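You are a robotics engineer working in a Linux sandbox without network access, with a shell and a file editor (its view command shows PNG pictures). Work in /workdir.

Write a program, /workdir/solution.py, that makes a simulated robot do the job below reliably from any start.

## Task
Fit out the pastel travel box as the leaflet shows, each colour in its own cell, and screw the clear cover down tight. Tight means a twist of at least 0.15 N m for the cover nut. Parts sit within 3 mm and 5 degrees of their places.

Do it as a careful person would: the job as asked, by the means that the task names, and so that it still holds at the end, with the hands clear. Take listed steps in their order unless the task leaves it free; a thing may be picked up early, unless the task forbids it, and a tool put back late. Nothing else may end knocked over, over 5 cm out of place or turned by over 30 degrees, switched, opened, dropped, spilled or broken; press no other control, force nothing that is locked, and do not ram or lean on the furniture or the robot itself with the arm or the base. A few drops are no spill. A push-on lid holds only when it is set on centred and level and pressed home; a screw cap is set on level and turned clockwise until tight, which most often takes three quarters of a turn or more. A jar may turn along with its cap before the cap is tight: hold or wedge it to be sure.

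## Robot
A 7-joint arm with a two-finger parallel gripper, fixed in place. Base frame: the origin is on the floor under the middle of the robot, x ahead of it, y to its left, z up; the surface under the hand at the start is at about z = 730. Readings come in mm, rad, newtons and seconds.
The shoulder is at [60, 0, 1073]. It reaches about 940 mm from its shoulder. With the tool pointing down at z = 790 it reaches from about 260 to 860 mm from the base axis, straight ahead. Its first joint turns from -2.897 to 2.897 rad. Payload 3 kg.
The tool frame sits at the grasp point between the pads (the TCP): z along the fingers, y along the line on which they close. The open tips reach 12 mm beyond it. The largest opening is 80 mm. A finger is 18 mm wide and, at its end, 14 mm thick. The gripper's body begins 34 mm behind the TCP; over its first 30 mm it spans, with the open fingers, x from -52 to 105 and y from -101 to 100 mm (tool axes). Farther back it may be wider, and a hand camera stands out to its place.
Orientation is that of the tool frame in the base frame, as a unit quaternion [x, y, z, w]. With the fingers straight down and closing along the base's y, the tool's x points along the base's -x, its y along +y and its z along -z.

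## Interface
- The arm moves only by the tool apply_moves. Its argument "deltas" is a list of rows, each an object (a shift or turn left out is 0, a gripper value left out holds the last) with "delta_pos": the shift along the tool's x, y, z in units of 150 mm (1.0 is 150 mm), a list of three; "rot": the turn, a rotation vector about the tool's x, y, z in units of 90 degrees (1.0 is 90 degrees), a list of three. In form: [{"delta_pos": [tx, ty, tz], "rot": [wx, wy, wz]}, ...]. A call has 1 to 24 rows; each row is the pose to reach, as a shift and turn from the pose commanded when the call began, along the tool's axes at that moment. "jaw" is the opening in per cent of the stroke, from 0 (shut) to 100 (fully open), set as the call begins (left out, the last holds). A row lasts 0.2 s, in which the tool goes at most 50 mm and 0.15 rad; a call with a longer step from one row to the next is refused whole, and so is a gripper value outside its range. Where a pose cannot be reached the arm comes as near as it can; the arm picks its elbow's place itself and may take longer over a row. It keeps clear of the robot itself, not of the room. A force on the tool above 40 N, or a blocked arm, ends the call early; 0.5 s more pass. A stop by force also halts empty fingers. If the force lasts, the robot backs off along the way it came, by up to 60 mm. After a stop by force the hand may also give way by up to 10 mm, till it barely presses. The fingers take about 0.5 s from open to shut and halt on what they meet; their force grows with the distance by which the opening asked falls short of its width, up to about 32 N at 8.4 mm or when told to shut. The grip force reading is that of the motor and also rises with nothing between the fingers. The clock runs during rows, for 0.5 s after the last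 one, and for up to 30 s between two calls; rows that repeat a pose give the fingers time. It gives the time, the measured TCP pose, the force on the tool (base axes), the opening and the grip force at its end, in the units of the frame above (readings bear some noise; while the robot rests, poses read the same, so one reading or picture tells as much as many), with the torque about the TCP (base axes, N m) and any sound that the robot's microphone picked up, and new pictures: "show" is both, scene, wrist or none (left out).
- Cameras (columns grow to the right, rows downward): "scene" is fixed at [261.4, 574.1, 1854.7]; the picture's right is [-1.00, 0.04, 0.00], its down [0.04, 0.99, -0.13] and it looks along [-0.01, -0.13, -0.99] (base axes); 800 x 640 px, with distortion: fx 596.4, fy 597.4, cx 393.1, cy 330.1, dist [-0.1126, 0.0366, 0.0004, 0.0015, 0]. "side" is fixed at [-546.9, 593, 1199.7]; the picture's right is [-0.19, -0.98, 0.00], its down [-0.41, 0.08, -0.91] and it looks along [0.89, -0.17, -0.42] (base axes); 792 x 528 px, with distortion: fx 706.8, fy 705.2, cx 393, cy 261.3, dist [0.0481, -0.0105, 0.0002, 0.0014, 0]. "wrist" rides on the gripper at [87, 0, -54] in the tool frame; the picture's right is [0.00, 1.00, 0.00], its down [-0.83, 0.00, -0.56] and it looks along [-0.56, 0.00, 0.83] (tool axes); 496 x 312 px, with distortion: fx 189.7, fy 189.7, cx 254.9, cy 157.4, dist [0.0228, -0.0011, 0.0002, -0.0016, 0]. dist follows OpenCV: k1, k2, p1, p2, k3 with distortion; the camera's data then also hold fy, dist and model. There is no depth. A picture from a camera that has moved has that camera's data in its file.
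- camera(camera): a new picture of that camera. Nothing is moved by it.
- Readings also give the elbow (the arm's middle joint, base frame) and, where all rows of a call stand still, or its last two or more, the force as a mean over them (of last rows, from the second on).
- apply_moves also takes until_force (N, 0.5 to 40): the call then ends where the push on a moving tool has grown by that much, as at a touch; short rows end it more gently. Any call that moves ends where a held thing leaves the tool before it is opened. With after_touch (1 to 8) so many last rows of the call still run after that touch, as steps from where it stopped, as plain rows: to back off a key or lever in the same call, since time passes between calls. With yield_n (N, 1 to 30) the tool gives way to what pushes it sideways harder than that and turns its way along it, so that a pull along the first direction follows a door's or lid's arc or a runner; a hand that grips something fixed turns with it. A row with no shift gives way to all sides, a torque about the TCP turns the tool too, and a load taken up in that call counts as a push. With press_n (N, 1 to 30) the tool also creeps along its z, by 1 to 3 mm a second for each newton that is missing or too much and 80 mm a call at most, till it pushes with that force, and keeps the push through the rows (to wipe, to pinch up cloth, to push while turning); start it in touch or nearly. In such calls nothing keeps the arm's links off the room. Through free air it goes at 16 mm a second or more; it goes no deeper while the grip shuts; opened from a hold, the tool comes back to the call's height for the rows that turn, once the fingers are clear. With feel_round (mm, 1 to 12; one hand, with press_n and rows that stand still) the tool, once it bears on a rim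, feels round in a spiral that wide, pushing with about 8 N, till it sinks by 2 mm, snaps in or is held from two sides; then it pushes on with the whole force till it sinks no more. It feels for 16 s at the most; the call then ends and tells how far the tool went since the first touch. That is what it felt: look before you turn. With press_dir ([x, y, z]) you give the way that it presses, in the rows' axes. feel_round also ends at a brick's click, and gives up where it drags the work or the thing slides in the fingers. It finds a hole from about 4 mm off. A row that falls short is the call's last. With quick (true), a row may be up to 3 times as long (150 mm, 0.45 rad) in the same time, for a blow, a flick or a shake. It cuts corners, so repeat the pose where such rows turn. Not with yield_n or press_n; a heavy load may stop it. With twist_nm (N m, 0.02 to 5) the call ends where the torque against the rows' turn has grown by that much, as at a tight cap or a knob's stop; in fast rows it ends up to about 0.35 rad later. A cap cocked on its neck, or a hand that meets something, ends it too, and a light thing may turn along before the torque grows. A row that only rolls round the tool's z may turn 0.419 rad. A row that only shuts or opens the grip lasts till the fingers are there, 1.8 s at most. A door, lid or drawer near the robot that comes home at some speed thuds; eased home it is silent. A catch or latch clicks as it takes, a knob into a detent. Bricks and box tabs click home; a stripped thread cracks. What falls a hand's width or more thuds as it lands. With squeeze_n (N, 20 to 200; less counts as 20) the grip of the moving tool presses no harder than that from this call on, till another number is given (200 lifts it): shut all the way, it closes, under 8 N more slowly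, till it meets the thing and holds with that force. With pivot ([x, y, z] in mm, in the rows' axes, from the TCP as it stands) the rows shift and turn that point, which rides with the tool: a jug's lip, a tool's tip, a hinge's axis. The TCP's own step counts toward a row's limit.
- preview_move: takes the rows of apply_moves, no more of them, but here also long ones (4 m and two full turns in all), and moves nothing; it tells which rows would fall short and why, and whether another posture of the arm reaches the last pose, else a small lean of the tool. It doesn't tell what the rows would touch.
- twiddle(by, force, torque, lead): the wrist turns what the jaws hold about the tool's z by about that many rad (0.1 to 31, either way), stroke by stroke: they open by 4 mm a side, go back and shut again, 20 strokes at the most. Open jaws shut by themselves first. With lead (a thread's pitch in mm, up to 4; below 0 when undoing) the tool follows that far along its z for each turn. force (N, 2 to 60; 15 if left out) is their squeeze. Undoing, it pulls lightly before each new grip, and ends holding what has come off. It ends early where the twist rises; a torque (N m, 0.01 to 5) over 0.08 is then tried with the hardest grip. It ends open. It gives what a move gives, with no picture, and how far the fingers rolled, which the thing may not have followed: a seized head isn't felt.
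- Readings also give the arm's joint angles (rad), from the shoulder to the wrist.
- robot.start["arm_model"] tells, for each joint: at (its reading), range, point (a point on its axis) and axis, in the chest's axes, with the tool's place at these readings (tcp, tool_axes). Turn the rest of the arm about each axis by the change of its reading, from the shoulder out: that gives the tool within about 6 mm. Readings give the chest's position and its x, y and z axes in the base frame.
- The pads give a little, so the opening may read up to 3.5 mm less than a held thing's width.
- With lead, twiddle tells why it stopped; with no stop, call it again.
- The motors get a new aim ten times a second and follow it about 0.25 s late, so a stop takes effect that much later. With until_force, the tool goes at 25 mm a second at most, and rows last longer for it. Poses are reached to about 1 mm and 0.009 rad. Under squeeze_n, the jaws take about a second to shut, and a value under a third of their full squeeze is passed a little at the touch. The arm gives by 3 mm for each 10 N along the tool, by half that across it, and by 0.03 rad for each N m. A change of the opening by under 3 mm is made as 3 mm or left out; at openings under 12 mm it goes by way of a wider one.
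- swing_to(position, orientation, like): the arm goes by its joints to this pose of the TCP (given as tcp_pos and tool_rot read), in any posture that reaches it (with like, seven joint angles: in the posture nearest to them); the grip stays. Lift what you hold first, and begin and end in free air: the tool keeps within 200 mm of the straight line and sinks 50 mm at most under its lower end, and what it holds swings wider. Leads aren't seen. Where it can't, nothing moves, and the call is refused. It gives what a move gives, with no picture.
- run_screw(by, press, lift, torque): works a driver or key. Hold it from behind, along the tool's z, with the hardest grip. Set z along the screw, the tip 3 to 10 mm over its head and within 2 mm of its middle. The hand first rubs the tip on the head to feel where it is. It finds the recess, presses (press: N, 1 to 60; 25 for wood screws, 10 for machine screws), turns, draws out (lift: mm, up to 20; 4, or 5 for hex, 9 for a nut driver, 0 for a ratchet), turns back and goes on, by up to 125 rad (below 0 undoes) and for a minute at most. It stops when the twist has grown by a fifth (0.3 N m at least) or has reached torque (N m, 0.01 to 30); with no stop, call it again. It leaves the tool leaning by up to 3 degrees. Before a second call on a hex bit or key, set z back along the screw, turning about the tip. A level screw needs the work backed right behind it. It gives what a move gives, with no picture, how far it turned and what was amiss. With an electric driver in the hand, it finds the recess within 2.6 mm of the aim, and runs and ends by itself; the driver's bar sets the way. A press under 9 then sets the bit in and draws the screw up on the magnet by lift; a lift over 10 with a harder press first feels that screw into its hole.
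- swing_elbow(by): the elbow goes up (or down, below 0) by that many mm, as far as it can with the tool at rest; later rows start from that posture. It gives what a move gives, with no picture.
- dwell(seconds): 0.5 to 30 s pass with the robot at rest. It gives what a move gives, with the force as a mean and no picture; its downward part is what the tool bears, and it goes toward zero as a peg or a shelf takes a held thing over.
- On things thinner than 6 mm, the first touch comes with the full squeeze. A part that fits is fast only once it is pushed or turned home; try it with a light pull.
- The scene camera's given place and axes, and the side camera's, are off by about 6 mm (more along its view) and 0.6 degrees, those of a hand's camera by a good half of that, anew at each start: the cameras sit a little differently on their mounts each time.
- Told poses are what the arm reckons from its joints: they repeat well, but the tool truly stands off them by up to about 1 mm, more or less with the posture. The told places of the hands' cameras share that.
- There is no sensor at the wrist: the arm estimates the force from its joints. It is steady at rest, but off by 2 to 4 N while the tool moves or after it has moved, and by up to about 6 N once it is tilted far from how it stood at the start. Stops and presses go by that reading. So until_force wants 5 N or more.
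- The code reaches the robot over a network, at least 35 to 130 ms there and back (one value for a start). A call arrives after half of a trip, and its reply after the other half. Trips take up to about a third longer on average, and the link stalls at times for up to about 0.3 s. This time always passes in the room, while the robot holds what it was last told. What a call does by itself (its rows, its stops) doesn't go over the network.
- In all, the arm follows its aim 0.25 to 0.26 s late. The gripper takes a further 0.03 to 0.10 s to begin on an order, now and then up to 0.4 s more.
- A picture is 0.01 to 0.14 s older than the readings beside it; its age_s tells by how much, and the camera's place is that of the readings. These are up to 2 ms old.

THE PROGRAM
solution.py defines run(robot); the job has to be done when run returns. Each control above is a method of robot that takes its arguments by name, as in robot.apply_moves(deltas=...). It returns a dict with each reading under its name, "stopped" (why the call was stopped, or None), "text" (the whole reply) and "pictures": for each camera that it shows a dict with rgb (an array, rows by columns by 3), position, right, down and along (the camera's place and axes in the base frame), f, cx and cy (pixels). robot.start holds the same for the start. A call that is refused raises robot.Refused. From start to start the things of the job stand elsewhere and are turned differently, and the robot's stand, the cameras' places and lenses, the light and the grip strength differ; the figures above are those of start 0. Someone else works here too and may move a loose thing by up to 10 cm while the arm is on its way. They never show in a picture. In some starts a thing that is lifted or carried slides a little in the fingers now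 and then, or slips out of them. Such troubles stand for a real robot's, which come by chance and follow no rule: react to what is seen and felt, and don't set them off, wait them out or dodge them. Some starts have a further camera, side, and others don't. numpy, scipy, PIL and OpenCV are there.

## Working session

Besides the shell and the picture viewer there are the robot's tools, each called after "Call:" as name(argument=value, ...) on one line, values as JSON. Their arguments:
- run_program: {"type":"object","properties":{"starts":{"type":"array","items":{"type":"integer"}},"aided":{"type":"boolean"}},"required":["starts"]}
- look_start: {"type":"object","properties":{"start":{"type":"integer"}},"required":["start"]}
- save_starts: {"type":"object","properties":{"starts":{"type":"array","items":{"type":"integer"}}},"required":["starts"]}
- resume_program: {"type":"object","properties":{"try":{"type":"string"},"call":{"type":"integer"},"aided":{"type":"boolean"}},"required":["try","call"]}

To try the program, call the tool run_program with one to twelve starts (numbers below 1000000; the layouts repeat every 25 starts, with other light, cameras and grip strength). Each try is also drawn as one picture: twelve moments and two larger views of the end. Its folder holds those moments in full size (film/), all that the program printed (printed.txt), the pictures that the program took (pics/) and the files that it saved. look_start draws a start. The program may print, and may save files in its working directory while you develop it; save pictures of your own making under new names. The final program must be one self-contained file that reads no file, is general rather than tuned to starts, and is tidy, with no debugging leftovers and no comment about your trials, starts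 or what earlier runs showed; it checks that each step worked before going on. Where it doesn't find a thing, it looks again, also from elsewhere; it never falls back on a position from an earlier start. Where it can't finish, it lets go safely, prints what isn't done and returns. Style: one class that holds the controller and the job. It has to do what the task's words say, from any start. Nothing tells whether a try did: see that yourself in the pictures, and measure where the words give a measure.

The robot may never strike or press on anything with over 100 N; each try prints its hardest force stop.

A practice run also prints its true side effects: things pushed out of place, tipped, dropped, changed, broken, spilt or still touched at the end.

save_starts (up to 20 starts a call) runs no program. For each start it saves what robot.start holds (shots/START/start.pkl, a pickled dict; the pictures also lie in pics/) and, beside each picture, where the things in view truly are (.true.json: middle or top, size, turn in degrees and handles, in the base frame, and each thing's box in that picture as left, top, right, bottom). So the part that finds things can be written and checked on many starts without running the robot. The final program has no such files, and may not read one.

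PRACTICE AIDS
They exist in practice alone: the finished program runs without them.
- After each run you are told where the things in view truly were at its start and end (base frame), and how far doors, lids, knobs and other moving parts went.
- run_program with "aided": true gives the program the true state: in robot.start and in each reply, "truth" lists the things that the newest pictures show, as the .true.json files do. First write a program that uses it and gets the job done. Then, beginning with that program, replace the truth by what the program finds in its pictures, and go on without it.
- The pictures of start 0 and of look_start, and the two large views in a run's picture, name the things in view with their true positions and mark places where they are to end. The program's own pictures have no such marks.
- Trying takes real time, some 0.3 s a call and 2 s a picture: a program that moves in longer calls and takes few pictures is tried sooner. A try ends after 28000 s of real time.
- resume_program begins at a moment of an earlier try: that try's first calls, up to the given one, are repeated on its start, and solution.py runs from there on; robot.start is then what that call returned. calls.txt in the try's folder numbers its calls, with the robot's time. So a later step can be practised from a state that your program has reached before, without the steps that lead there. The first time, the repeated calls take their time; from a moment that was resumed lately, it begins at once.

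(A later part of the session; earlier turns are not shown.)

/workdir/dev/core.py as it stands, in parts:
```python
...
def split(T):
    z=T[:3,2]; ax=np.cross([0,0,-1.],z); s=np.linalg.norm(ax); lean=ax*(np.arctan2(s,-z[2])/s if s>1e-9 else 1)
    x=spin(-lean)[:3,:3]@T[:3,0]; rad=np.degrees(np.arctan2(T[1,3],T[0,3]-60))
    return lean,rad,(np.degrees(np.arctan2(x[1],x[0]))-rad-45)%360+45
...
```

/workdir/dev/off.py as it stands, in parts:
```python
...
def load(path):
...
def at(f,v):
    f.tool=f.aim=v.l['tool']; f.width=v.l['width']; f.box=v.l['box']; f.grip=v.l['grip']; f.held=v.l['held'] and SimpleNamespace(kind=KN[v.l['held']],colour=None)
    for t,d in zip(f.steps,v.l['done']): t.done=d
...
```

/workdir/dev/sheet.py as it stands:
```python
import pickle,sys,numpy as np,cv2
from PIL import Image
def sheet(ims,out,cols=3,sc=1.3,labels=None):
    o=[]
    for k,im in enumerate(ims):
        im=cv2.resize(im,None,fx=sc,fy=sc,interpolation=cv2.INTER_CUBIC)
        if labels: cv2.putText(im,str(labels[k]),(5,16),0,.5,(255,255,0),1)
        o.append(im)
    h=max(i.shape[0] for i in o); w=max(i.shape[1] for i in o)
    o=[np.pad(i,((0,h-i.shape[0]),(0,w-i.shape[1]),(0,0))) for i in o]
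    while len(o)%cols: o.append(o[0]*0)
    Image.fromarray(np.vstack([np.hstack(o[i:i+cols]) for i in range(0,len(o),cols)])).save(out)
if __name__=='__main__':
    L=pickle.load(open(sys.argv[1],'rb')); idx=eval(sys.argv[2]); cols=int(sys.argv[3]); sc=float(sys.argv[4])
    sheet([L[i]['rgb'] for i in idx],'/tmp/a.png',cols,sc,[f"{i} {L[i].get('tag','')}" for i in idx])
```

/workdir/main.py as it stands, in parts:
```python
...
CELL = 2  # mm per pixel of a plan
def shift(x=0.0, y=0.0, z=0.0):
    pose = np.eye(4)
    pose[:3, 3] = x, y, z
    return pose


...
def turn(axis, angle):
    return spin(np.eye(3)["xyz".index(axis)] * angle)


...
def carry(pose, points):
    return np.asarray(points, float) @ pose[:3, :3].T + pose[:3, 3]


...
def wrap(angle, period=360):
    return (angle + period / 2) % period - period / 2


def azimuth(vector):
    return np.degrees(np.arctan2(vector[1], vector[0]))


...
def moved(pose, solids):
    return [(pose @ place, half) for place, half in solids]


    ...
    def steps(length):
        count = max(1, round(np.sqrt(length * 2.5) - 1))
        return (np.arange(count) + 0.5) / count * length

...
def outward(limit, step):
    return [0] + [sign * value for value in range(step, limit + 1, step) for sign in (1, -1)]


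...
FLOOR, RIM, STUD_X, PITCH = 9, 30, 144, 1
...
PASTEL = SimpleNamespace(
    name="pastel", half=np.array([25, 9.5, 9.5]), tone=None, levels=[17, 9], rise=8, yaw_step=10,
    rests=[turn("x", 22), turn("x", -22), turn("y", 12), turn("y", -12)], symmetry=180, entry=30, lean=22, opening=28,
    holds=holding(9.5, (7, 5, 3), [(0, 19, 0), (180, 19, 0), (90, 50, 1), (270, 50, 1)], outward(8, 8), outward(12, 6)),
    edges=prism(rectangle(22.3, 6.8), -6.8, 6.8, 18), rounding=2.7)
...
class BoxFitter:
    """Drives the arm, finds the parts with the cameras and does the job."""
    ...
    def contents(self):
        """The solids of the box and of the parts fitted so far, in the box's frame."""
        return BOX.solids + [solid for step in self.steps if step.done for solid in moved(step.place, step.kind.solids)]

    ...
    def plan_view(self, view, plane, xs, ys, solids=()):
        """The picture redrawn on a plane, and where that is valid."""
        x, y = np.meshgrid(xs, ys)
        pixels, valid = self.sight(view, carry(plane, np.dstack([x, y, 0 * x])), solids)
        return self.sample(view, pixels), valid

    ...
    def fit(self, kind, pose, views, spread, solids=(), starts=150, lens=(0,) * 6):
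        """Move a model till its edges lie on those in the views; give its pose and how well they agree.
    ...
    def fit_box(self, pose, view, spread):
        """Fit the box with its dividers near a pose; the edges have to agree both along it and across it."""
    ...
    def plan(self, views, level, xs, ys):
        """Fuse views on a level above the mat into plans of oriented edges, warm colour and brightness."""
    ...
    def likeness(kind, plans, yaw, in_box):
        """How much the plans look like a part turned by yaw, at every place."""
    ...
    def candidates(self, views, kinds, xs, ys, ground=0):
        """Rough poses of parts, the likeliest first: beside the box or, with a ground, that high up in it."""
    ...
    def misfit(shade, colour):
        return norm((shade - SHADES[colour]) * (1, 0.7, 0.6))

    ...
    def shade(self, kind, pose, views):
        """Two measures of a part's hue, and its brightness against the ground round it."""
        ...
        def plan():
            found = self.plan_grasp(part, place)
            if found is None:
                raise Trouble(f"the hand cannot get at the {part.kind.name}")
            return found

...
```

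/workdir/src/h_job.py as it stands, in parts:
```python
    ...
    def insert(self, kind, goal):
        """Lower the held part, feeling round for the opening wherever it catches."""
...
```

View /tmp/a.png

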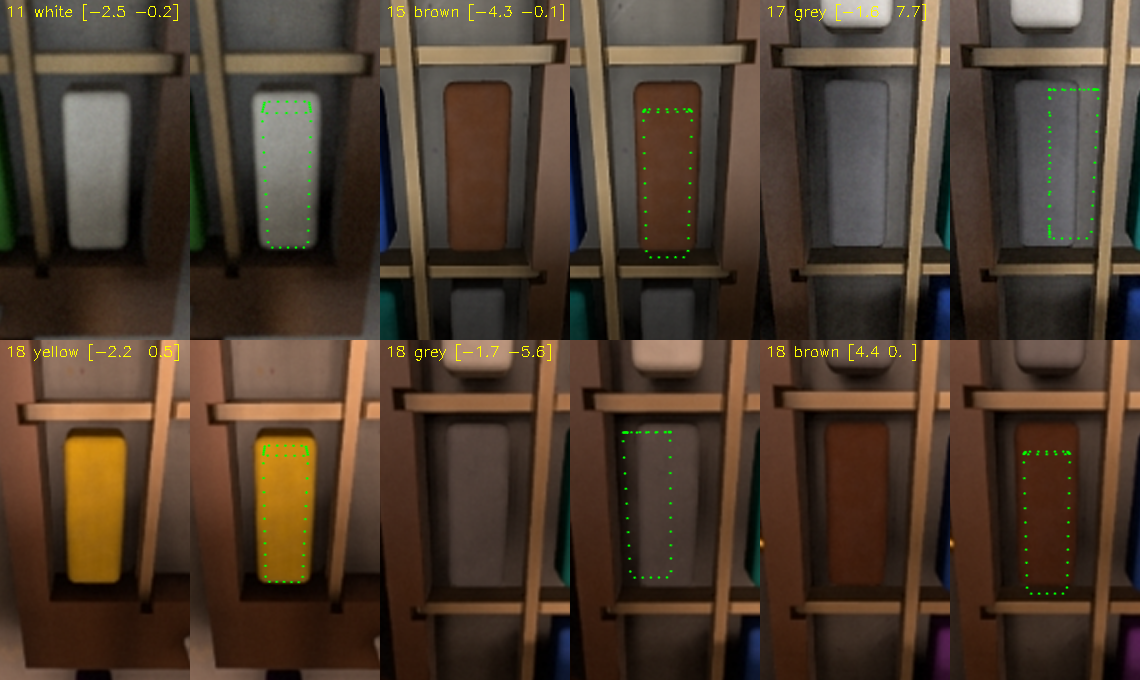

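```bash
cd /workdir && cat > dev/cellset.py <<'E'
# collects pastel views in their cells, with the truth
import sys,re; sys.path.insert(0,'/workdir/dev')
from off import *
def errs(l):
    T=l['truth'] or []; B=l['box']; D=[carry(inv(B),t['centre']) for t in T if 'div' in t['name']]
    if len(D)<5: return {}
    off=np.mean(D,0); E={}
    for t in T:
        if 'pastel' in t['name'] and 'box' not in t['name']:
            x,y,z=carry(inv(B),t['centre'])-off
            if abs(x)<130 and abs(y)<55 and z<5: E[int((x+128)//64+4*((57-y)//38))]=np.array([wrap(x-32,64),wrap(y,38)])
    return E
S=[]
for p in sorted(glob.glob('/workdir/runs/031_*')+glob.glob('/workdir/runs/023_*')):
    f,V=load(p); cur=None
    for l in open(p+'/dbg.txt'):
        w=l.split()
        if len(w)>3 and w[2]=='==' and w[3]!='recover': cur=int(w[3])
        elif len(w)>3 and w[2]=='inspect' and 5<=cur<17:
            m=re.search(r'\[(\S+) (\S+) (\S+) \| (\S+)',l); v=V[int(w[3])]; at(f,v); f.box,_=f.fit_box(f.box,v,3)
            t=errs(v.l).get(cur-5); del v.l
            S.append(dict(run=p.split('/')[-1],n=v.n,k=cur,view=v,box=f.box,lens=f.lens,white=f.white,old=np.array([float(x) for x in m.groups()]),true=t,start=f.D['start']))
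pickle.dump(S,open('/tmp/cells.pkl','wb')); print(len(S),sum(s['true'] is not None for s in S))
E
python dev/cellset.py
cat > /tmp/c.py <<'E'
import sys; sys.path.insert(0,'/workdir/dev')
from off import *
S=pickle.load(open('/tmp/cells.pkl','rb')); f=BoxFitter(SimpleNamespace(start=S[0]['start']))
def offset(self,step,view,K=.02,level=8,hx=24.5,hy=9,lam=1):
    xs, ys = np.arange(-35, 35.1, .25), np.arange(-22, 22.1, .25)
    best=(-9,)
    for yaw in range(-14,15):
        plane = self.box @ step.place @ turn("z", yaw)
        logs = np.log(self.plan_view(view, plane @ shift(z=level), xs, ys)[0] + 15)
        logs = 2*logs - logs.mean(2,keepdims=True)
        ends, sides = (norm(np.gradient(cv2.GaussianBlur(logs,(0,0),*b), .25, axis=a), axis=2) for a, b in ((1,(1,None,6)),(0,(6,None,1))))
        ends, sides = ends/(ends+K), sides/(sides+K)
        a,b=int(hx*4),int(hy*4)
        e=cv2.blur(ends,(1,48)); s=cv2.blur(sides,(160,1))
        four=np.array([np.roll(e,a,1),np.roll(e,-a,1),np.roll(s,b,0),np.roll(s,-b,0)])
        inner=maximum_filter(e,(1,2*a-16))+maximum_filter(s,(2*b-16,1))
        score=(four.mean(0)+four.min(0))/2-lam*inner/2
        score=np.where((abs(xs)<7.5)&(abs(ys)<9.5)[:,None],score,-9)
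        r,c=np.unravel_index(score.argmax(),score.shape)
        if score.max()>best[0]: best=(score.max(),*carry(turn('z',yaw),(xs[c],ys[r],0))[:2],yaw)
    return np.array(best)
def one(a):
    i,kw=a; s=S[i]; f.box,f.lens=s['box'],s['lens']; return offset(f,f.steps[s['k']],s['view'],**kw)
if __name__=='__main__':
  from multiprocessing import Pool
  cv2.setNumThreads(0); np.set_printoptions(precision=2)
  for kw in eval(sys.argv[1]):
    R=np.array(Pool(8).map(one,[(i,kw) for i in range(len(S))])); D=[]; O=[]
    for s,r in zip(S,R):
        ref=s['true'] if s['true'] is not None else s['old'][:2]
        if norm(r[1:3]-ref)>1.7 or abs(r[3])>2.5: print('   ',s['run'],s['n'],f.steps[s['k']].colour,r,'old',s['old'][[0,1,3]],'true',s['true'])
        elif s['true'] is not None: D.append(r[1:3]-ref); O.append(s['old'][:2]-ref)
    O=np.array(O); O=O[norm(O,axis=1)<1.7]
    print(kw,'new',np.mean(D,0),np.std(D,0),'old',O.mean(0),O.std(0),'score',np.percentile(R[:,0],[0,2,10,50]))
E
nproc; time python /tmp/c.py "[{},dict(K=.06),dict(K=.15)]"
```

```text
224 185
2
    023_start1 71 yellow [ 0.11  0.77 -0.18  5.  ] old [-0.1 -0.5  0.2] true [-0.15 -0.67]
    023_start1 78 orange [ 0.14 -0.8  -0.7  -4.  ] old [-0.1 -0.8  0.1] true [-0.61 -1.03]
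    023_start1 85 red [ 0.14 -0.53 -0.46 -4.  ] old [ 0.3 -0.1 -0.1] true [-0.27 -0.43]
    023_start1 92 pink [ 0.15 -0.64 -0.85  8.  ] old [-1.6 -0.8  0.5] true [-0.54 -0.73]
    023_start1 152 white [0.2  0.5  0.03 3.  ] old [ 0.4 -0.8  0.1] true [-0.37 -1.31]
    023_start1 159 grey [  0.08   0.85   1.61 -12.  ] old [ 0.6 -1.1 -0.2] true [-0.04 -0.68]
    023_start1 173 black [ 0.12 -1.24  0.32 -3.  ] old [-1.5 -0.5  0.3] true None
    023_start2 71 yellow [ 0.13  1.25 -0.09 -4.  ] old [ 0.1 -0.1  0. ] true [-0.04 -0.12]
    023_start2 85 red [ 0.18  1.03  0.43 -4.  ] old [ 0.6  0.5 -0.1] true [0.59 0.44]
    023_start2 92 pink [ 0.22 -0.21 -0.52  4.  ] old [-0.4 -0.5 -0.1] true [ 0.27 -0.02]
    023_start2 137 grey [ 0.17 -1.02  0.18  4.  ] old [-1.   0.6  0.4] true [-1.56 -0.31]
    023_start2 144 brown [ 0.16 -0.68  1.05 -4.  ] old [-0.8  0.7 -0.6] true None
    023_start2 151 black [ 0.14  1.26  0.16 -4.  ] old [1.2 0.1 0.2] true None
    023_start3 85 red [ 0.17  0.53 -0.47  3.  ] old [ 0.5 -0.3 -0.2] true [-0.24 -0.19]
    023_start3 92 pink [ 0.15 -0.58  0.69  6.  ] old [-0.1 -0.1 -0. ] true [-0.63 -0.01]
    023_start3 120 purple [ 0.15 -0.26  0.24  3.  ] old [-0.   0.   0.1] true [-0.54 -0.22]
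    023_start3 151 black [ 0.08  0.81  0.68 -5.  ] old [ 0.5  0.2 -0.1] true None
    023_start4 158 orange [0.15 0.23 0.27 5.  ] old [-0.9  0.2  0.3] true [-0.19 -0.03]
    023_start4 165 red [0.18 1.73 0.34 3.  ] old [1.2 0.6 0.1] true [1.55 0.84]
    023_start4 173 pink [0.2  0.98 0.32 4.  ] old [ 0.6  0.1 -0.4] true [0.42 0.48]
    023_start4 213 teal [ 0.13  1.01  0.2  -3.  ] old [-0.1 -0.1 -0.1] true [ 1.31 -0.2 ]
    023_start4 227 purple [ 0.17  0.82  0.95 -4.  ] old [ 1.   0.5 -0. ] true [ 0.59 -0.01]
    023_start4 235 white [0.24 1.18 1.31 3.  ] old [ 1.5  0.6 -0.1] true [0.99 0.32]
    023_start4 276 brown [ 0.18  2.3   0.88 -3.  ] old [ 2.   0.2 -0.4] true None
    023_start4 283 black [ 0.16 -0.21  0.76 -3.  ] old [ 0.5  0.2 -0.4] true None
    023_start6 71 yellow [ 0.14  1.26  0.18 -3.  ] old [-0.   0.1 -0.4] true [ 0.32 -0.12]
    023_start6 85 red [ 0.17  0.77 -0.2   4.  ] old [ 0.3 -0.  -0. ] true [0.32 0.41]
    023_start6 92 pink [ 0.2  -0.22 -0.27  6.  ] old [-0.5 -0.2 -0.3] true [0.34 0.19]
    023_start6 99 green [0.2  0.96 0.8  3.  ] old [ 0.   0.3 -0.2] true [ 0.58 -0.32]
    023_start6 106 teal [ 0.17  0.64 -2.72  3.  ] old [-0.1 -2.8 -0. ] true [ 0.55 -2.46]
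    023_start6 113 blue [ 0.22 -0.25  0.02 -4.  ] old [-0.3 -0.2  0.1] true [-0.41 -0.58]
    023_start6 120 purple [0.16 0.21 0.52 4.  ] old [ 0.1  0.3 -0.1] true [0.62 0.27]
    023_start6 127 white [0.22 1.23 1.27 1.  ] old [ 0.7  0.4 -0.5] true [ 1.03 -0.61]
    023_start6 141 brown [0.19 0.72 0.54 3.  ] old [0.9 0.4 0. ] true None
    023_start6 148 black [ 0.13  0.3   0.99 -3.  ] old [ 0.5  0.5 -0.1] true None
    023_start7 96 yellow [ 0.14  1.47 -0.38 -5.  ] old [ 0.4 -0.4 -0.2] true [ 0.13 -0.46]
    023_start7 103 orange [ 0.17  1.01 -0.2   3.  ] old [ 0.3 -0.2  0. ] true [ 0.47 -0.28]
    023_start7 110 red [ 0.16  0.29 -0.48  5.  ] old [-0.3 -0.3  0.2] true [ 0.1  -0.76]
    023_start7 117 pink [0.16 1.71 0.43 6.  ] old [ 1.9 -0.1 -0.3] true [ 1.79 -0.37]
    023_start7 124 green [ 0.19  1.77  0.41 -3.  ] old [ 2.4  0.  -0.1] true [ 1.24 -0.83]
    023_start7 146 purple [0.14 0.25 0.02 4.  ] old [ 0.4  0.  -0. ] true [ 0.16 -0.68]
    023_start7 163 grey [ 0.17 -0.5   0.03 -3.  ] old [-0.5  0.5 -0.1] true [-0.84  0.08]
    023_start7 170 brown [0.17 1.21 0.59 4.  ] old [ 1.7  0.4 -0.2] true None
    023_start7 177 black [ 0.11 -0.54  0.72  3.  ] old [-0.2  0.5 -0.2] true None
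    031_start10 59 yellow [ 0.12 -0.54  0.72  3.  ] old [-1.4  0.3  0.1] true [-1.88  0.41]
    031_start10 64 orange [0.16 0.48 0.28 4.  ] old [ 0.   0.2 -0.3] true [ 0.15 -0.45]
    031_start10 74 pink [ 0.18 -0.7  -1.04  3.  ] old [-0.9 -1.8 -0.2] true [-1.21 -0.85]
    031_start10 75 pink [ 0.24 -1.   -0.09  5.  ] old [-1.1 -0.   0.1] true [-0.93  0.42]
    031_start10 85 teal [ 0.17  1.26 -0.16  4.  ] old [ 0.9 -0.4  0.1] true [ 1.   -0.33]
    031_start10 90 blue [ 0.18  0.08  0.75 -6.  ] old [-0.1  0.3 -0.2] true [0.   0.55]
    031_start10 95 purple [ 0.15 -0.29  0.74  3.  ] old [-0.1  0.2 -0.3] true [0.  0.4]
    031_start10 100 white [ 0.22  0.32  1.24 -3.  ] old [-0.1  0.6  0. ] true [-0.03 -0.31]
    031_start10 105 grey [0.16 0.2  0.52 6.  ] old [0.1 0.6 0. ] true [-0.04 -0.36]
    031_start10 115 black [ 0.15  0.03  0.5  -3.  ] old [-0.1  0.   0.2] true None
    031_start11 76 pink [ 0.16 -0.47 -0.31  7.  ] old [-1.2 -0.3 -0. ] true [ 0.27 -0.17]
    031_start11 81 green [ 0.19  0.27  0.23 -4.  ] old [-0.8 -0.2 -0. ] true [ 0.2  -1.01]
    031_start11 104 white [0.22 0.73 0.3  4.  ] old [-2.5 -0.2  0.1] true [ 1.25 -1.13]
    031_start11 105 white [ 0.28  1.26 -0.16  4.  ] old [ 1.4 -0.2 -0. ] true [ 2.22 -1.04]
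    031_start12 60 yellow [ 0.11  1.06 -0.66  5.  ] old [ 0.2 -0.8  0.5] true [ 0.84 -0.21]
    031_start12 70 red [ 0.2  -0.75  0.07 -5.  ] old [-0.1  0.1  0.3] true [ 0.03 -0.18]
    031_start12 75 pink [ 0.17 -0.79  0.43  5.  ] old [-1.2 -0.  -0. ] true [-0.3  -0.14]
    031_start12 90 blue [ 0.21 -1.73  0.34 -3.  ] old [-1.4 -0.   0. ] true [-1.31 -0.31]
    031_start12 95 purple [ 0.17 -1.58  0.87  5.  ] old [-2.1  0.3  0.1] true [-0.97  0.56]
    031_start12 96 purple [ 0.18  0.05 -0.5   6.  ] old [ 0.2 -0.2  0.2] true [ 0.31 -1.18]
    031_start12 107 grey [ 0.19  0.03  0.5  -3.  ] old [0.1 0.6 1.3] true [-0.16 -0.23]
    031_start12 112 brown [0.16 0.7  0.8  4.  ] old [1.1 0.5 0.5] true None
    031_start12 117 black [ 0.12  0.78  0.46 -3.  ] old [1.3 0.1 0.4] true None
    031_start13 59 yellow [ 0.13  1.26  0.16 -4.  ] old [ 0.8  0.2 -0.2] true [ 0.7  -0.68]
    031_start13 69 red [ 0.18  0.    0.   -4.  ] old [-0.4  0.2 -0.4] true [-0.74  0.91]
    031_start13 74 pink [ 0.21 -0.2   0.52 -6.  ] old [-0.4  0.4 -0.8] true [-0.43  1.46]
    031_start13 79 green [ 0.22  0.5  -0.01 -1.  ] old [ 0.1 -0.4 -0.5] true [-0.17 -1.78]
    031_start13 91 blue [ 0.21  1.76  0.13 -4.  ] old [ 1.4 -0.  -0.1] true [1.23 0.08]
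    031_start13 96 purple [0.16 1.46 0.83 3.  ] old [ 1.3  0.6 -0.8] true [2.29 1.33]
    031_start13 111 grey [ 0.28 -1.48  0.33 -3.  ] old [-1.3  0.2  0.3] true [-0.52 -0.75]
    031_start13 116 brown [ 0.17  0.81  0.68 -5.  ] old [ 0.8  0.6 -1.2] true None
    031_start13 121 black [ 0.15  1.51  0.17 -3.  ] old [ 1.1 -0.2 -0.2] true None
    031_start14 61 yellow [ 0.12  2.01  0.11 -4.  ] old [ 2.  -0.3 -0.5] true [ 0.95 -0.13]
    031_start14 62 yellow [ 0.12 -0.04  0.5   5.  ] old [-0.4  0.6  0.5] true [-0.53  1.12]
    031_start14 72 red [ 0.2  -0.28 -0.49 -3.  ] old [ 0.  -0.7 -0.3] true [-0.62 -0.68]
    031_start14 77 pink [ 0.17  0.55  0.71 -4.  ] old [-0.1  0.2 -0.5] true [1.24 0.05]
    031_start14 82 green [0.18 1.24 0.32 3.  ] old [ 0.6 -0.1  0.1] true [ 0.97 -0.51]
    031_start14 87 teal [0.18 0.49 0.28 3.  ] old [-0.1  0.2  0.1] true [-0.1   0.36]
    031_start14 99 purple [0.16 0.24 0.26 3.  ] old [ 0.2  0.  -0.2] true [-0.12 -0.09]
    031_start14 104 white [ 0.24  0.02  0.25 -4.  ] old [-0.2 -0.3 -0. ] true [-0.31 -0.82]
    031_start14 111 grey [  0.14   0.13   3.04 -12.  ] old [0.1 1.3 0.4] true [-0.06  0.21]
    031_start14 122 black [ 0.11  1.   -0.07 -4.  ] old [ 0.4 -0.3 -0.3] true None
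    031_start15 65 orange [ 0.17  1.28 -0.41  4.  ] old [ 0.8 -0.6 -0.1] true [ 0.8  -0.74]
    031_start15 70 red [ 0.17  1.51 -0.14  4.  ] old [ 1.1 -0.1 -0.4] true [1.06 0.19]
    031_start15 75 pink [ 0.2   0.02 -0.25  5.  ] old [-0.4  0.2  0.6] true [0.67 0.55]
    031_start15 80 green [ 0.18  0.78  0.45 -4.  ] old [ 0.4  0.  -0.4] true [ 0.54 -0.6 ]
    031_start15 85 teal [ 0.15 -0.01 -0.25 -3.  ] old [-0.2 -0.4 -0.1] true [ 0.18 -0.3 ]
    031_start15 90 blue [ 0.18  0.75 -0.04 -3.  ] old [ 0.5 -0.3 -0.1] true [ 0.53 -0.68]
    031_start15 95 purple [ 0.16  0.27 -0.23  5.  ] old [ 0.4 -0.2 -0. ] true [ 0.17 -0.38]
    031_start15 100 white [ 0.31  0.76 -0.21  3.  ] old [ 0.8 -0.4  0. ] true [ 0.72 -0.77]
    031_start15 107 grey [ 0.23  0.99 -0.3  -3.  ] old [1.1 0.2 0.8] true [ 1.1 -1.2]
    031_start15 112 brown [0.2  0.75 0.03 2.  ] old [-4.3 -0.1 -0.2] true None
    031_start15 113 brown [ 0.23  4.55  0.76 -3.  ] old [ 4.5  0.8 -0.3] true None
    031_start15 114 brown [ 0.21  0.26  0.24 -3.  ] old [ 0.   0.2 -0.2] true None
    031_start16 59 yellow [ 0.14  0.28  0.49 -3.  ] old [0.6 0.  0.2] true [-0.1  -0.06]
    031_start16 80 green [ 0.19  0.72 -0.33 -6.  ] old [ 0.5 -0.2 -0.3] true [-0.    0.13]
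    031_start16 85 teal [ 0.14  1.01  0.2  -3.  ] old [ 0.1  0.2 -0.2] true [1.   0.16]
    031_start16 91 blue [0.2  0.2  1.01 3.  ] old [-0.1  0.9 -0. ] true [-0.   0.3]
    031_start16 96 purple [ 0.17 -0.01  0.25  3.  ] old [-0.  -0.1  0.1] true [ 0.   -0.61]
    031_start17 59 yellow [ 0.12  1.26  0.16 -4.  ] old [ 0.2 -0.1 -0.2] true [-0.12  0.52]
    031_start17 64 orange [ 0.17  0.53 -0.47  3.  ] old [ 0.1 -0.2 -0.1] true [ 0.2  -0.53]
    031_start17 74 pink [ 0.14 -1.29  0.39  5.  ] old [-2.4 -0.3  0.4] true [-1.99  0.48]
    031_start17 75 pink [ 0.21  0.07  1.   -4.  ] old [0.4 0.9 0.9] true [0.01 1.  ]
    031_start17 87 teal [ 0.14  0.53  0.46 -4.  ] old [ 0.   0.2 -0.7] true [-0.1   0.52]
    031_start17 112 grey [ 0.17 -0.25 -5.79  5.  ] old [-1.5 -5.9  0.2] true [-1.01 -5.97]
    031_start17 113 grey [ 0.2   1.04 -0.41  5.  ] old [ 1.4  0.1 -0.1] true [ 0.29 -0.47]
    031_start18 59 yellow [0.12 1.22 0.56 3.  ] old [-2.2  0.5 -0.4] true [0.48 0.41]
    031_start18 60 yellow [0.1  2.19 0.91 4.  ] old [1.8 0.8 0.9] true [2.44 0.29]
    031_start18 61 yellow [0.1  0.72 0.54 3.  ] old [ 0.4  0.2 -0.1] true [0.44 0.31]
    031_start18 66 orange [ 0.16 -1.24 -0.32  3.  ] old [-0.7 -0.4 -0.4] true [-0.66 -0.5 ]
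    031_start18 71 red [ 0.14  1.5  -0.1  -4.  ] old [ 1.3 -0.2  0.1] true [ 1.36 -0.11]
    031_start18 81 green [ 0.19  1.02  0.18 -4.  ] old [ 0.4 -0.1  0. ] true [ 0.99 -0.83]
    031_start18 87 teal [ 0.1  -0.78  0.46  3.  ] old [-1.3 -0.1  0.1] true [-1.01 -0.47]
    031_start18 97 purple [ 0.18 -0.03  0.5   4.  ] old [ 0.2  0.3 -0.4] true [1.01 0.41]
    031_start18 102 white [0.27 0.21 0.76 3.  ] old [ 0.   0.3 -0.1] true [-0.38  0.16]
    031_start18 108 grey [ 0.15 -4.45  5.5  -6.  ] old [-4.5  5.  -0.3] true [-4.32  5.55]
    031_start18 109 grey [ 0.14 -0.41  1.04 -5.  ] old [-0.1  1.5 -0.3] true [-0.38  0.52]
    031_start18 114 brown [ 0.17 -1.27  0.46  2.  ] old [4.3 0.  0.4] true None
    031_start18 121 black [ 0.13  0.52  0.21 -4.  ] old [1. 0. 0.] true None
    031_start19 69 red [ 0.16  0.77  0.2  -4.  ] old [ 0.3 -0.   0.1] true [ 1.17 -0.15]
    031_start19 74 pink [ 0.16  0.28  0.49 -3.  ] old [-0.2  0.1  0.9] true [ 1.09 -0.24]
    031_start19 111 brown [0.16 1.25 0.11 5.  ] old [ 1.1 -0.   0.5] true None
    031_start19 116 black [ 0.11  0.54  0.72 -3.  ] old [0.9 0.3 0.2] true None
    031_start20 63 yellow [ 0.12  1.77 -0.41  3.  ] old [ 0.9 -0.4 -0.2] true [ 1.1  -0.69]
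    031_start20 78 pink [ 0.21 -0.5  -0.03  4.  ] old [-1.   0.2 -0.9] true [0.19 0.41]
    031_start20 83 green [0.19 0.97 0.55 3.  ] old [ 0.4  0.2 -0.1] true [0.12 0.29]
    031_start20 88 teal [ 0.18  0.76 -0.21  3.  ] old [ 0.3 -0.2  0.2] true [0.56 0.06]
    031_start20 94 blue [ 0.2  -0.17  1.51 -3.  ] old [-0.5  1.1  0.3] true [-0.48  1.2 ]
    031_start20 118 brown [ 0.22  0.59  1.21 -4.  ] old [ 0.6  0.5 -0.9] true None
    031_start20 124 black [ 0.16 -0.71  0.55 -4.  ] old [-0.3  0.7  0.4] true None
{} new [0.14 0.44] [0.5  0.43] old [-0.07  0.17] [0.52 0.36] score [0.08 0.1  0.12 0.17]
    023_start1 159 grey [  0.13   0.94   1.84 -13.  ] old [ 0.6 -1.1 -0.2] true [-0.04 -0.68]
    023_start2 151 black [ 0.22  1.02  0.18 -4.  ] old [1.2 0.1 0.2] true None
    023_start3 85 red [ 0.32  0.53 -0.47  3.  ] old [ 0.5 -0.3 -0.2] true [-0.24 -0.19]
    023_start3 151 black [ 0.14  0.53  0.46 -4.  ] old [ 0.5  0.2 -0.1] true None
    023_start4 283 black [ 0.29 -0.21  0.76 -3.  ] old [ 0.5  0.2 -0.4] true None
    023_start6 106 teal [ 0.33  0.64 -2.72  3.  ] old [-0.1 -2.8 -0. ] true [ 0.55 -2.46]
    023_start6 148 black [ 0.24  0.3   0.99 -3.  ] old [ 0.5  0.5 -0.1] true None
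    023_start7 103 orange [ 0.31  0.76 -0.21  3.  ] old [ 0.3 -0.2  0. ] true [ 0.47 -0.28]
    023_start7 163 grey [ 0.24 -0.5   0.03 -3.  ] old [-0.5  0.5 -0.1] true [-0.84  0.08]
    023_start7 177 black [ 0.2  -0.55  0.71  4.  ] old [-0.2  0.5 -0.2] true None
    031_start10 59 yellow [ 0.25 -0.54  0.72  3.  ] old [-1.4  0.3  0.1] true [-1.88  0.41]
    031_start10 75 pink [ 0.36 -1.   -0.07  4.  ] old [-1.1 -0.   0.1] true [-0.93  0.42]
    031_start10 115 black [ 0.26  0.03  0.5  -3.  ] old [-0.1  0.   0.2] true None
    031_start11 104 white [0.37 0.73 0.3  4.  ] old [-2.5 -0.2  0.1] true [ 1.25 -1.13]
    031_start11 105 white [ 0.42  1.26 -0.18  3.  ] old [ 1.4 -0.2 -0. ] true [ 2.22 -1.04]
    031_start12 75 pink [ 0.28 -0.76  0.21  3.  ] old [-1.2 -0.  -0. ] true [-0.3  -0.14]
    031_start12 112 brown [0.29 0.71 0.79 3.  ] old [1.1 0.5 0.5] true None
    031_start12 117 black [ 0.21  0.78  0.46 -3.  ] old [1.3 0.1 0.4] true None
    031_start13 79 green [ 0.38  0.5  -0.01 -1.  ] old [ 0.1 -0.4 -0.5] true [-0.17 -1.78]
    031_start13 116 brown [ 0.32  0.79  0.71 -3.  ] old [ 0.8  0.6 -1.2] true None
    031_start14 61 yellow [ 0.24  2.01  0.14 -3.  ] old [ 2.  -0.3 -0.5] true [ 0.95 -0.13]
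    031_start14 62 yellow [ 0.24 -0.28  0.48  4.  ] old [-0.4  0.6  0.5] true [-0.53  1.12]
    031_start14 87 teal [0.34 0.49 0.28 3.  ] old [-0.1  0.2  0.1] true [-0.1   0.36]
    031_start14 122 black [ 0.19  0.77  0.18 -5.  ] old [ 0.4 -0.3 -0.3] true None
    031_start15 85 teal [ 0.28 -0.01 -0.25 -3.  ] old [-0.2 -0.4 -0.1] true [ 0.18 -0.3 ]
    031_start15 107 grey [ 0.33  0.99 -0.3  -3.  ] old [1.1 0.2 0.8] true [ 1.1 -1.2]
    031_start15 112 brown [0.35 0.75 0.03 2.  ] old [-4.3 -0.1 -0.2] true None
    031_start16 80 green [ 0.33  0.72 -0.54 -3.  ] old [ 0.5 -0.2 -0.3] true [-0.    0.13]
    031_start17 74 pink [ 0.24 -1.28  0.41  4.  ] old [-2.4 -0.3  0.4] true [-1.99  0.48]
    031_start17 75 pink [ 0.35  0.05  1.   -3.  ] old [0.4 0.9 0.9] true [0.01 1.  ]
    031_start17 87 teal [ 0.28  0.53  0.47 -3.  ] old [ 0.   0.2 -0.7] true [-0.1   0.52]
    031_start17 112 grey [ 0.23 -0.5  -5.82  5.  ] old [-1.5 -5.9  0.2] true [-1.01 -5.97]
    031_start17 113 grey [ 0.3   1.02 -0.45  3.  ] old [ 1.4  0.1 -0.1] true [ 0.29 -0.47]
    031_start18 59 yellow [0.25 1.22 0.56 3.  ] old [-2.2  0.5 -0.4] true [0.48 0.41]
    031_start18 60 yellow [0.21 2.19 0.91 4.  ] old [1.8 0.8 0.9] true [2.44 0.29]
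    031_start18 61 yellow [0.21 0.72 0.54 3.  ] old [ 0.4  0.2 -0.1] true [0.44 0.31]
    031_start18 87 teal [ 0.21 -0.78  0.46  3.  ] old [-1.3 -0.1  0.1] true [-1.01 -0.47]
    031_start18 108 grey [ 0.21 -4.47  5.49 -3.  ] old [-4.5  5.  -0.3] true [-4.32  5.55]
    031_start18 109 grey [ 0.16 -0.41  1.04 -5.  ] old [-0.1  1.5 -0.3] true [-0.38  0.52]
    031_start18 114 brown [ 0.3  -1.27  0.46  2.  ] old [4.3 0.  0.4] true None
    031_start18 121 black [ 0.19  0.52  0.21 -4.  ] old [1. 0. 0.] true None
    031_start19 69 red [ 0.3   0.76  0.21 -3.  ] old [ 0.3 -0.   0.1] true [ 1.17 -0.15]
    031_start19 116 black [ 0.2   0.55  0.97 -3.  ] old [0.9 0.3 0.2] true None
    031_start20 63 yellow [ 0.25  1.77 -0.41  3.  ] old [ 0.9 -0.4 -0.2] true [ 1.1  -0.69]
{'K': 0.06} new [0.13 0.37] [0.51 0.51] old [-0.11  0.17] [0.54 0.42] score [0.13 0.19 0.23 0.31]
    023_start4 283 black [ 0.36  0.04  0.75 -3.  ] old [ 0.5  0.2 -0.4] true None
    023_start7 103 orange [ 0.42  0.76 -0.21  3.  ] old [ 0.3 -0.2  0. ] true [ 0.47 -0.28]
    023_start7 163 grey [ 0.24 -0.5   0.03 -3.  ] old [-0.5  0.5 -0.1] true [-0.84  0.08]
    031_start10 59 yellow [ 0.35 -0.54  0.72  3.  ] old [-1.4  0.3  0.1] true [-1.88  0.41]
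    031_start13 79 green [ 0.45  0.5  -0.01 -1.  ] old [ 0.1 -0.4 -0.5] true [-0.17 -1.78]
    031_start14 122 black [ 0.21  0.77  0.18 -5.  ] old [ 0.4 -0.3 -0.3] true None
    031_start15 107 grey [ 0.35  0.76 -0.21  3.  ] old [1.1 0.2 0.8] true [ 1.1 -1.2]
    031_start15 112 brown [0.44 0.75 0.   0.  ] old [-4.3 -0.1 -0.2] true None
    031_start16 116 black [ 0.29  0.29  0.74 -3.  ] old [0.5 0.3 0.1] true None
    031_start18 60 yellow [0.3  2.19 0.91 4.  ] old [1.8 0.8 0.9] true [2.44 0.29]
    031_start18 61 yellow [0.29 0.72 0.54 3.  ] old [ 0.4  0.2 -0.1] true [0.44 0.31]
    031_start18 109 grey [ 0.17 -0.54  0.72  3.  ] old [-0.1  1.5 -0.3] true [-0.38  0.52]
    031_start18 114 brown [ 0.34 -1.27  0.46  2.  ] old [4.3 0.  0.4] true None
    031_start19 116 black [ 0.24  0.55  0.97 -3.  ] old [0.9 0.3 0.2] true None
{'K': 0.15} new [0.13 0.31] [0.51 0.49] old [-0.1   0.14] [0.55 0.43] score [0.17 0.22 0.29 0.42]
real	6m19.317s
user	11m8.929s
sys	1m19.495s
```

```bash
cd /workdir && cat > /tmp/c.py <<'E'
import sys; sys.path.insert(0,'/workdir/dev')
from off import *
S=pickle.load(open('/tmp/cells.pkl','rb')); f=BoxFitter(SimpleNamespace(start=S[0]['start']))
def A(self,step,view,K=.15):
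    xs, ys = np.arange(-35, 35.1, .5), np.arange(-22, 22.1, .5)
    best=(-9,)
    for yaw in outward(15,3):
        plane = self.box @ step.place @ turn("z", yaw)
        logs = np.log(self.plan_view(view, plane @ shift(z=8), xs, ys)[0] + 15)
        sides, ends = (norm(g, axis=2) for g in np.gradient(2*logs - logs.mean(2,keepdims=True), .5, axis=(0,1)))
        e, s = cv2.blur(ends/(ends+K),(1,24)), cv2.blur(sides/(sides+K),(80,1))
        four=np.array([np.roll(e,49,1),np.roll(e,-49,1),np.roll(s,18,0),np.roll(s,-18,0)])
        score=four.mean(0)+four.min(0)-maximum_filter(e,(1,90))-maximum_filter(s,(28,1))
        score=np.where((abs(xs)<7.5)&(abs(ys)<9.5)[:,None],score,-9)
        r,c=np.unravel_index(score.argmax(),score.shape)
        if score.max()>best[0]: best=(score.max(),plane@shift(xs[c],ys[r]))
    return best
def B(self,step,view):
    self.bench=self.box
    x,y=step.place[:2,3]; xs,ys=x+np.arange(-44,45,2),y+np.arange(-30,31,2)
    plans=self.plan([view],FLOOR+17,xs,ys); best=(-9,)
    for yaw in outward(15,5):
        score=np.where((abs(xs-x)<7.5)&(abs(ys-y)<9.5)[:,None],self.likeness(PASTEL,plans,yaw,True),-9)
        r,c=np.unravel_index(score.argmax(),score.shape)
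        if score.max()>best[0]: best=(score.max(),self.box@shift(xs[c],ys[r],step.place[2,3])@turn('z',yaw))
    return best
def one(a):
    i,(fn,sp)=a; s=S[i]; f.box,f.lens,f.white=s['box'],s['lens'],s['white']; st=f.steps[s['k']]
    for k,t in enumerate(f.steps): t.done=k<s['k']
    sc,g=fn(f,st,s['view']); p,q=f.fit(PASTEL,g,[s['view']],(sp,sp,.3,.3,.3,3),moved(f.box,f.contents()),30); e=inv(f.box@st.place)@p; e0=inv(f.box@st.place)@g
    return [q,*e[:2,3],azimuth(e[:3,0]),sc,*e0[:2,3]]
if __name__=='__main__':
  from multiprocessing import Pool
  cv2.setNumThreads(0); np.set_printoptions(precision=2)
  for kw in eval(sys.argv[1]):
    R=np.array(Pool(2).map(one,[(i,kw) for i in range(len(S))])); D=[]; n=0
    for s,r in zip(S,R):
        ref=s['true'] if s['true'] is not None else s['old'][:2]
        if norm(r[1:3]-ref)>1.7 or abs(r[3])>2.5:
            n+=1
            if n<9: print('   ',s['run'][-7:],s['n'],f.steps[s['k']].colour,r,'old',s['old'][[0,1,3]],'true',s['true'])
        elif s['true'] is not None: D.append(r[1:3]-ref)
    print(kw[0].__name__,kw[1],'bad',n,np.mean(D,0),np.std(D,0),'q',np.percentile(R[:,0],[0,2,10,50]),'score',np.percentile(R[:,4],[0,2,10,50]))
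E
time python /tmp/c.py "[(A,.5),(A,1),(B,1)]"
```

```text
    start15 112 brown [ 0.75  0.88 -0.13 -0.12  0.9   1.    0.  ] old [-4.3 -0.1 -0.2] true None
    start18 114 brown [ 0.61 -1.11  0.13  0.11  0.63 -1.    0.5 ] old [4.3 0.  0.4] true None
A 0.5 bad 2 [0.06 0.22] [0.51 0.44] q [0.33 0.42 0.49 0.65] score [0.33 0.42 0.59 0.82]
    start15 112 brown [ 0.76  0.86 -0.14 -0.18  0.9   1.    0.  ] old [-4.3 -0.1 -0.2] true None
    start18 114 brown [ 0.64 -1.13  0.05  0.08  0.63 -1.    0.5 ] old [4.3 0.  0.4] true None
A 1 bad 2 [-0.05  0.2 ] [0.51 0.45] q [0.36 0.42 0.52 0.66] score [0.33 0.42 0.59 0.82]
    start15 112 brown [ 0.76  0.81 -0.14 -0.18  0.78  0.    0.  ] old [-4.3 -0.1 -0.2] true None
    start17 111 grey [ 0.39 -1.72  0.53  2.61  0.52 -2.   -0.  ] old [-1.6  7.7 -0.2] true [-1.64  0.35]
    start18 114 brown [ 0.63 -1.23 -0.01  0.04  0.72 -2.   -0.  ] old [4.3 0.  0.4] true None
B 1 bad 3 [-0.12  0.17] [0.52 0.45] q [0.35 0.4  0.52 0.66] score [0.48 0.54 0.65 0.8 ]
real	0m22.839s
user	0m40.857s
sys	0m2.964s
```

```bash
cd /workdir && python - <<'E'
s=open('/tmp/c.py').read()
s=s.replace("def one(a):","""def C(self,step,view):
    self.bench=self.box@shift(*self.random.uniform(-9,9,2))@turn('z',self.random.uniform(-5,5)); place=self.box@step.place
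    xs, ys = (np.arange(-46, 47, CELL) + middle for middle in (inv(self.bench) @ place)[:2, 3])
    for sc,pose in self.candidates([view], [PASTEL], xs, ys, FLOOR)[PASTEL.name]:
        if (abs(carry(inv(place),pose[:3,3]))<(8,10,3)).all():
            pose[2,3]=place[2,3]
            return sc,pose@turn('z',180*(pose[:3,0]@place[:3,0]<0))
    return 0,place
def one(a):""").replace("(sp,sp,.3,.3,.3,3)","(sp,sp,.3,.3,.3,4)")
open('/tmp/c.py','w').write(s)
E
time python /tmp/c.py "[(C,1),(C,1.5)]"
```

```text
    _start6 148 black [ 0.48 -3.65  0.65 -0.25  0.59 -2.01  1.99] old [ 0.5  0.5 -0.1] true None
    start15 112 brown [ 0.76  0.84 -0.13 -0.25  0.79  0.    0.  ] old [-4.3 -0.1 -0.2] true None
    start18 114 brown [ 0.63 -1.23 -0.02 -0.03  0.71 -2.    0.07] old [4.3 0.  0.4] true None
    start19 116 black [ 0.59 -3.21  0.42 -0.06  0.58 -1.96  2.04] old [0.9 0.3 0.2] true None
C 1 bad 4 [-0.1   0.17] [0.51 0.45] q [0.33 0.39 0.51 0.67] score [0.47 0.53 0.62 0.76]
    start15 112 brown [ 0.77  0.88 -0.14 -0.19  0.79  0.    0.  ] old [-4.3 -0.1 -0.2] true None
    start18 59 yellow [ 0.62 -2.    0.55 -0.63  0.73  0.13  2.  ] old [-2.2  0.5 -0.4] true [0.48 0.41]
    start18 114 brown [ 0.64 -1.19 -0.02 -0.09  0.71 -2.    0.07] old [4.3 0.  0.4] true None
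    start19 116 black [ 0.5  -3.49  0.35  0.02  0.58 -1.96  2.04] old [0.9 0.3 0.2] true None
C 1.5 bad 4 [-0.1   0.18] [0.52 0.46] q [0.35 0.42 0.52 0.67] score [0.47 0.53 0.62 0.76]
real	0m7.099s
user	0m12.673s
sys	0m0.443s
```

```bash
cd /workdir && cat > /tmp/c2.py <<'E'
import sys; sys.path.insert(0,'/tmp')
from c import *
np.set_printoptions(precision=2)
E=[];M={}
for s in S:
    f.box,f.lens,f.white=s['box'],s['lens'],s['white']
    for k,t in enumerate(f.steps): t.done=k<=s['k']
    st=f.steps[s['k']]; sc,g=A(f,st,s['view']); M.setdefault(st.colour,[]).append((sc,f.misfit(f.shade(PASTEL,g,[s['view']]),st.colour)))
    if s['k']+4<17:
        st=f.steps[s['k']+4]; sc,g=A(f,st,s['view']); p,q=f.fit(PASTEL,g,[s['view']],(.7,.7,.3,.3,.3,3),moved(f.box,f.contents()),30)
        q0=f.fit(PASTEL,f.box@st.place,[s['view']],(3,3,.5,.3,.3,4),moved(f.box,f.contents()))[1]; E.append((sc,q,q0))
print(np.percentile(E,[50,90,99,100],axis=0))
for c,m in M.items(): print(c,'min score',np.min(m,0)[0].round(2),'max misfit',np.max(m,0)[1].round(2))
E
python /tmp/c2.py
```

```text
[[0.21 0.19 0.27]
 [0.28 0.37 0.36]
 [0.32 0.45 0.41]
 [0.35 0.46 0.45]]
yellow min score 0.6 max misfit 0.2
orange min score 0.72 max misfit 0.16
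red min score 0.71 max misfit 0.12
pink min score 0.66 max misfit 0.19
green min score 0.64 max misfit 0.11
teal min score 0.64 max misfit 0.28
blue min score 0.74 max misfit 0.26
purple min score 0.71 max misfit 0.17
white min score 0.79 max misfit 0.25
grey min score 0.33 max misfit 0.34
brown min score 0.63 max misfit 0.38
black min score 0.38 max misfit 0.32
```

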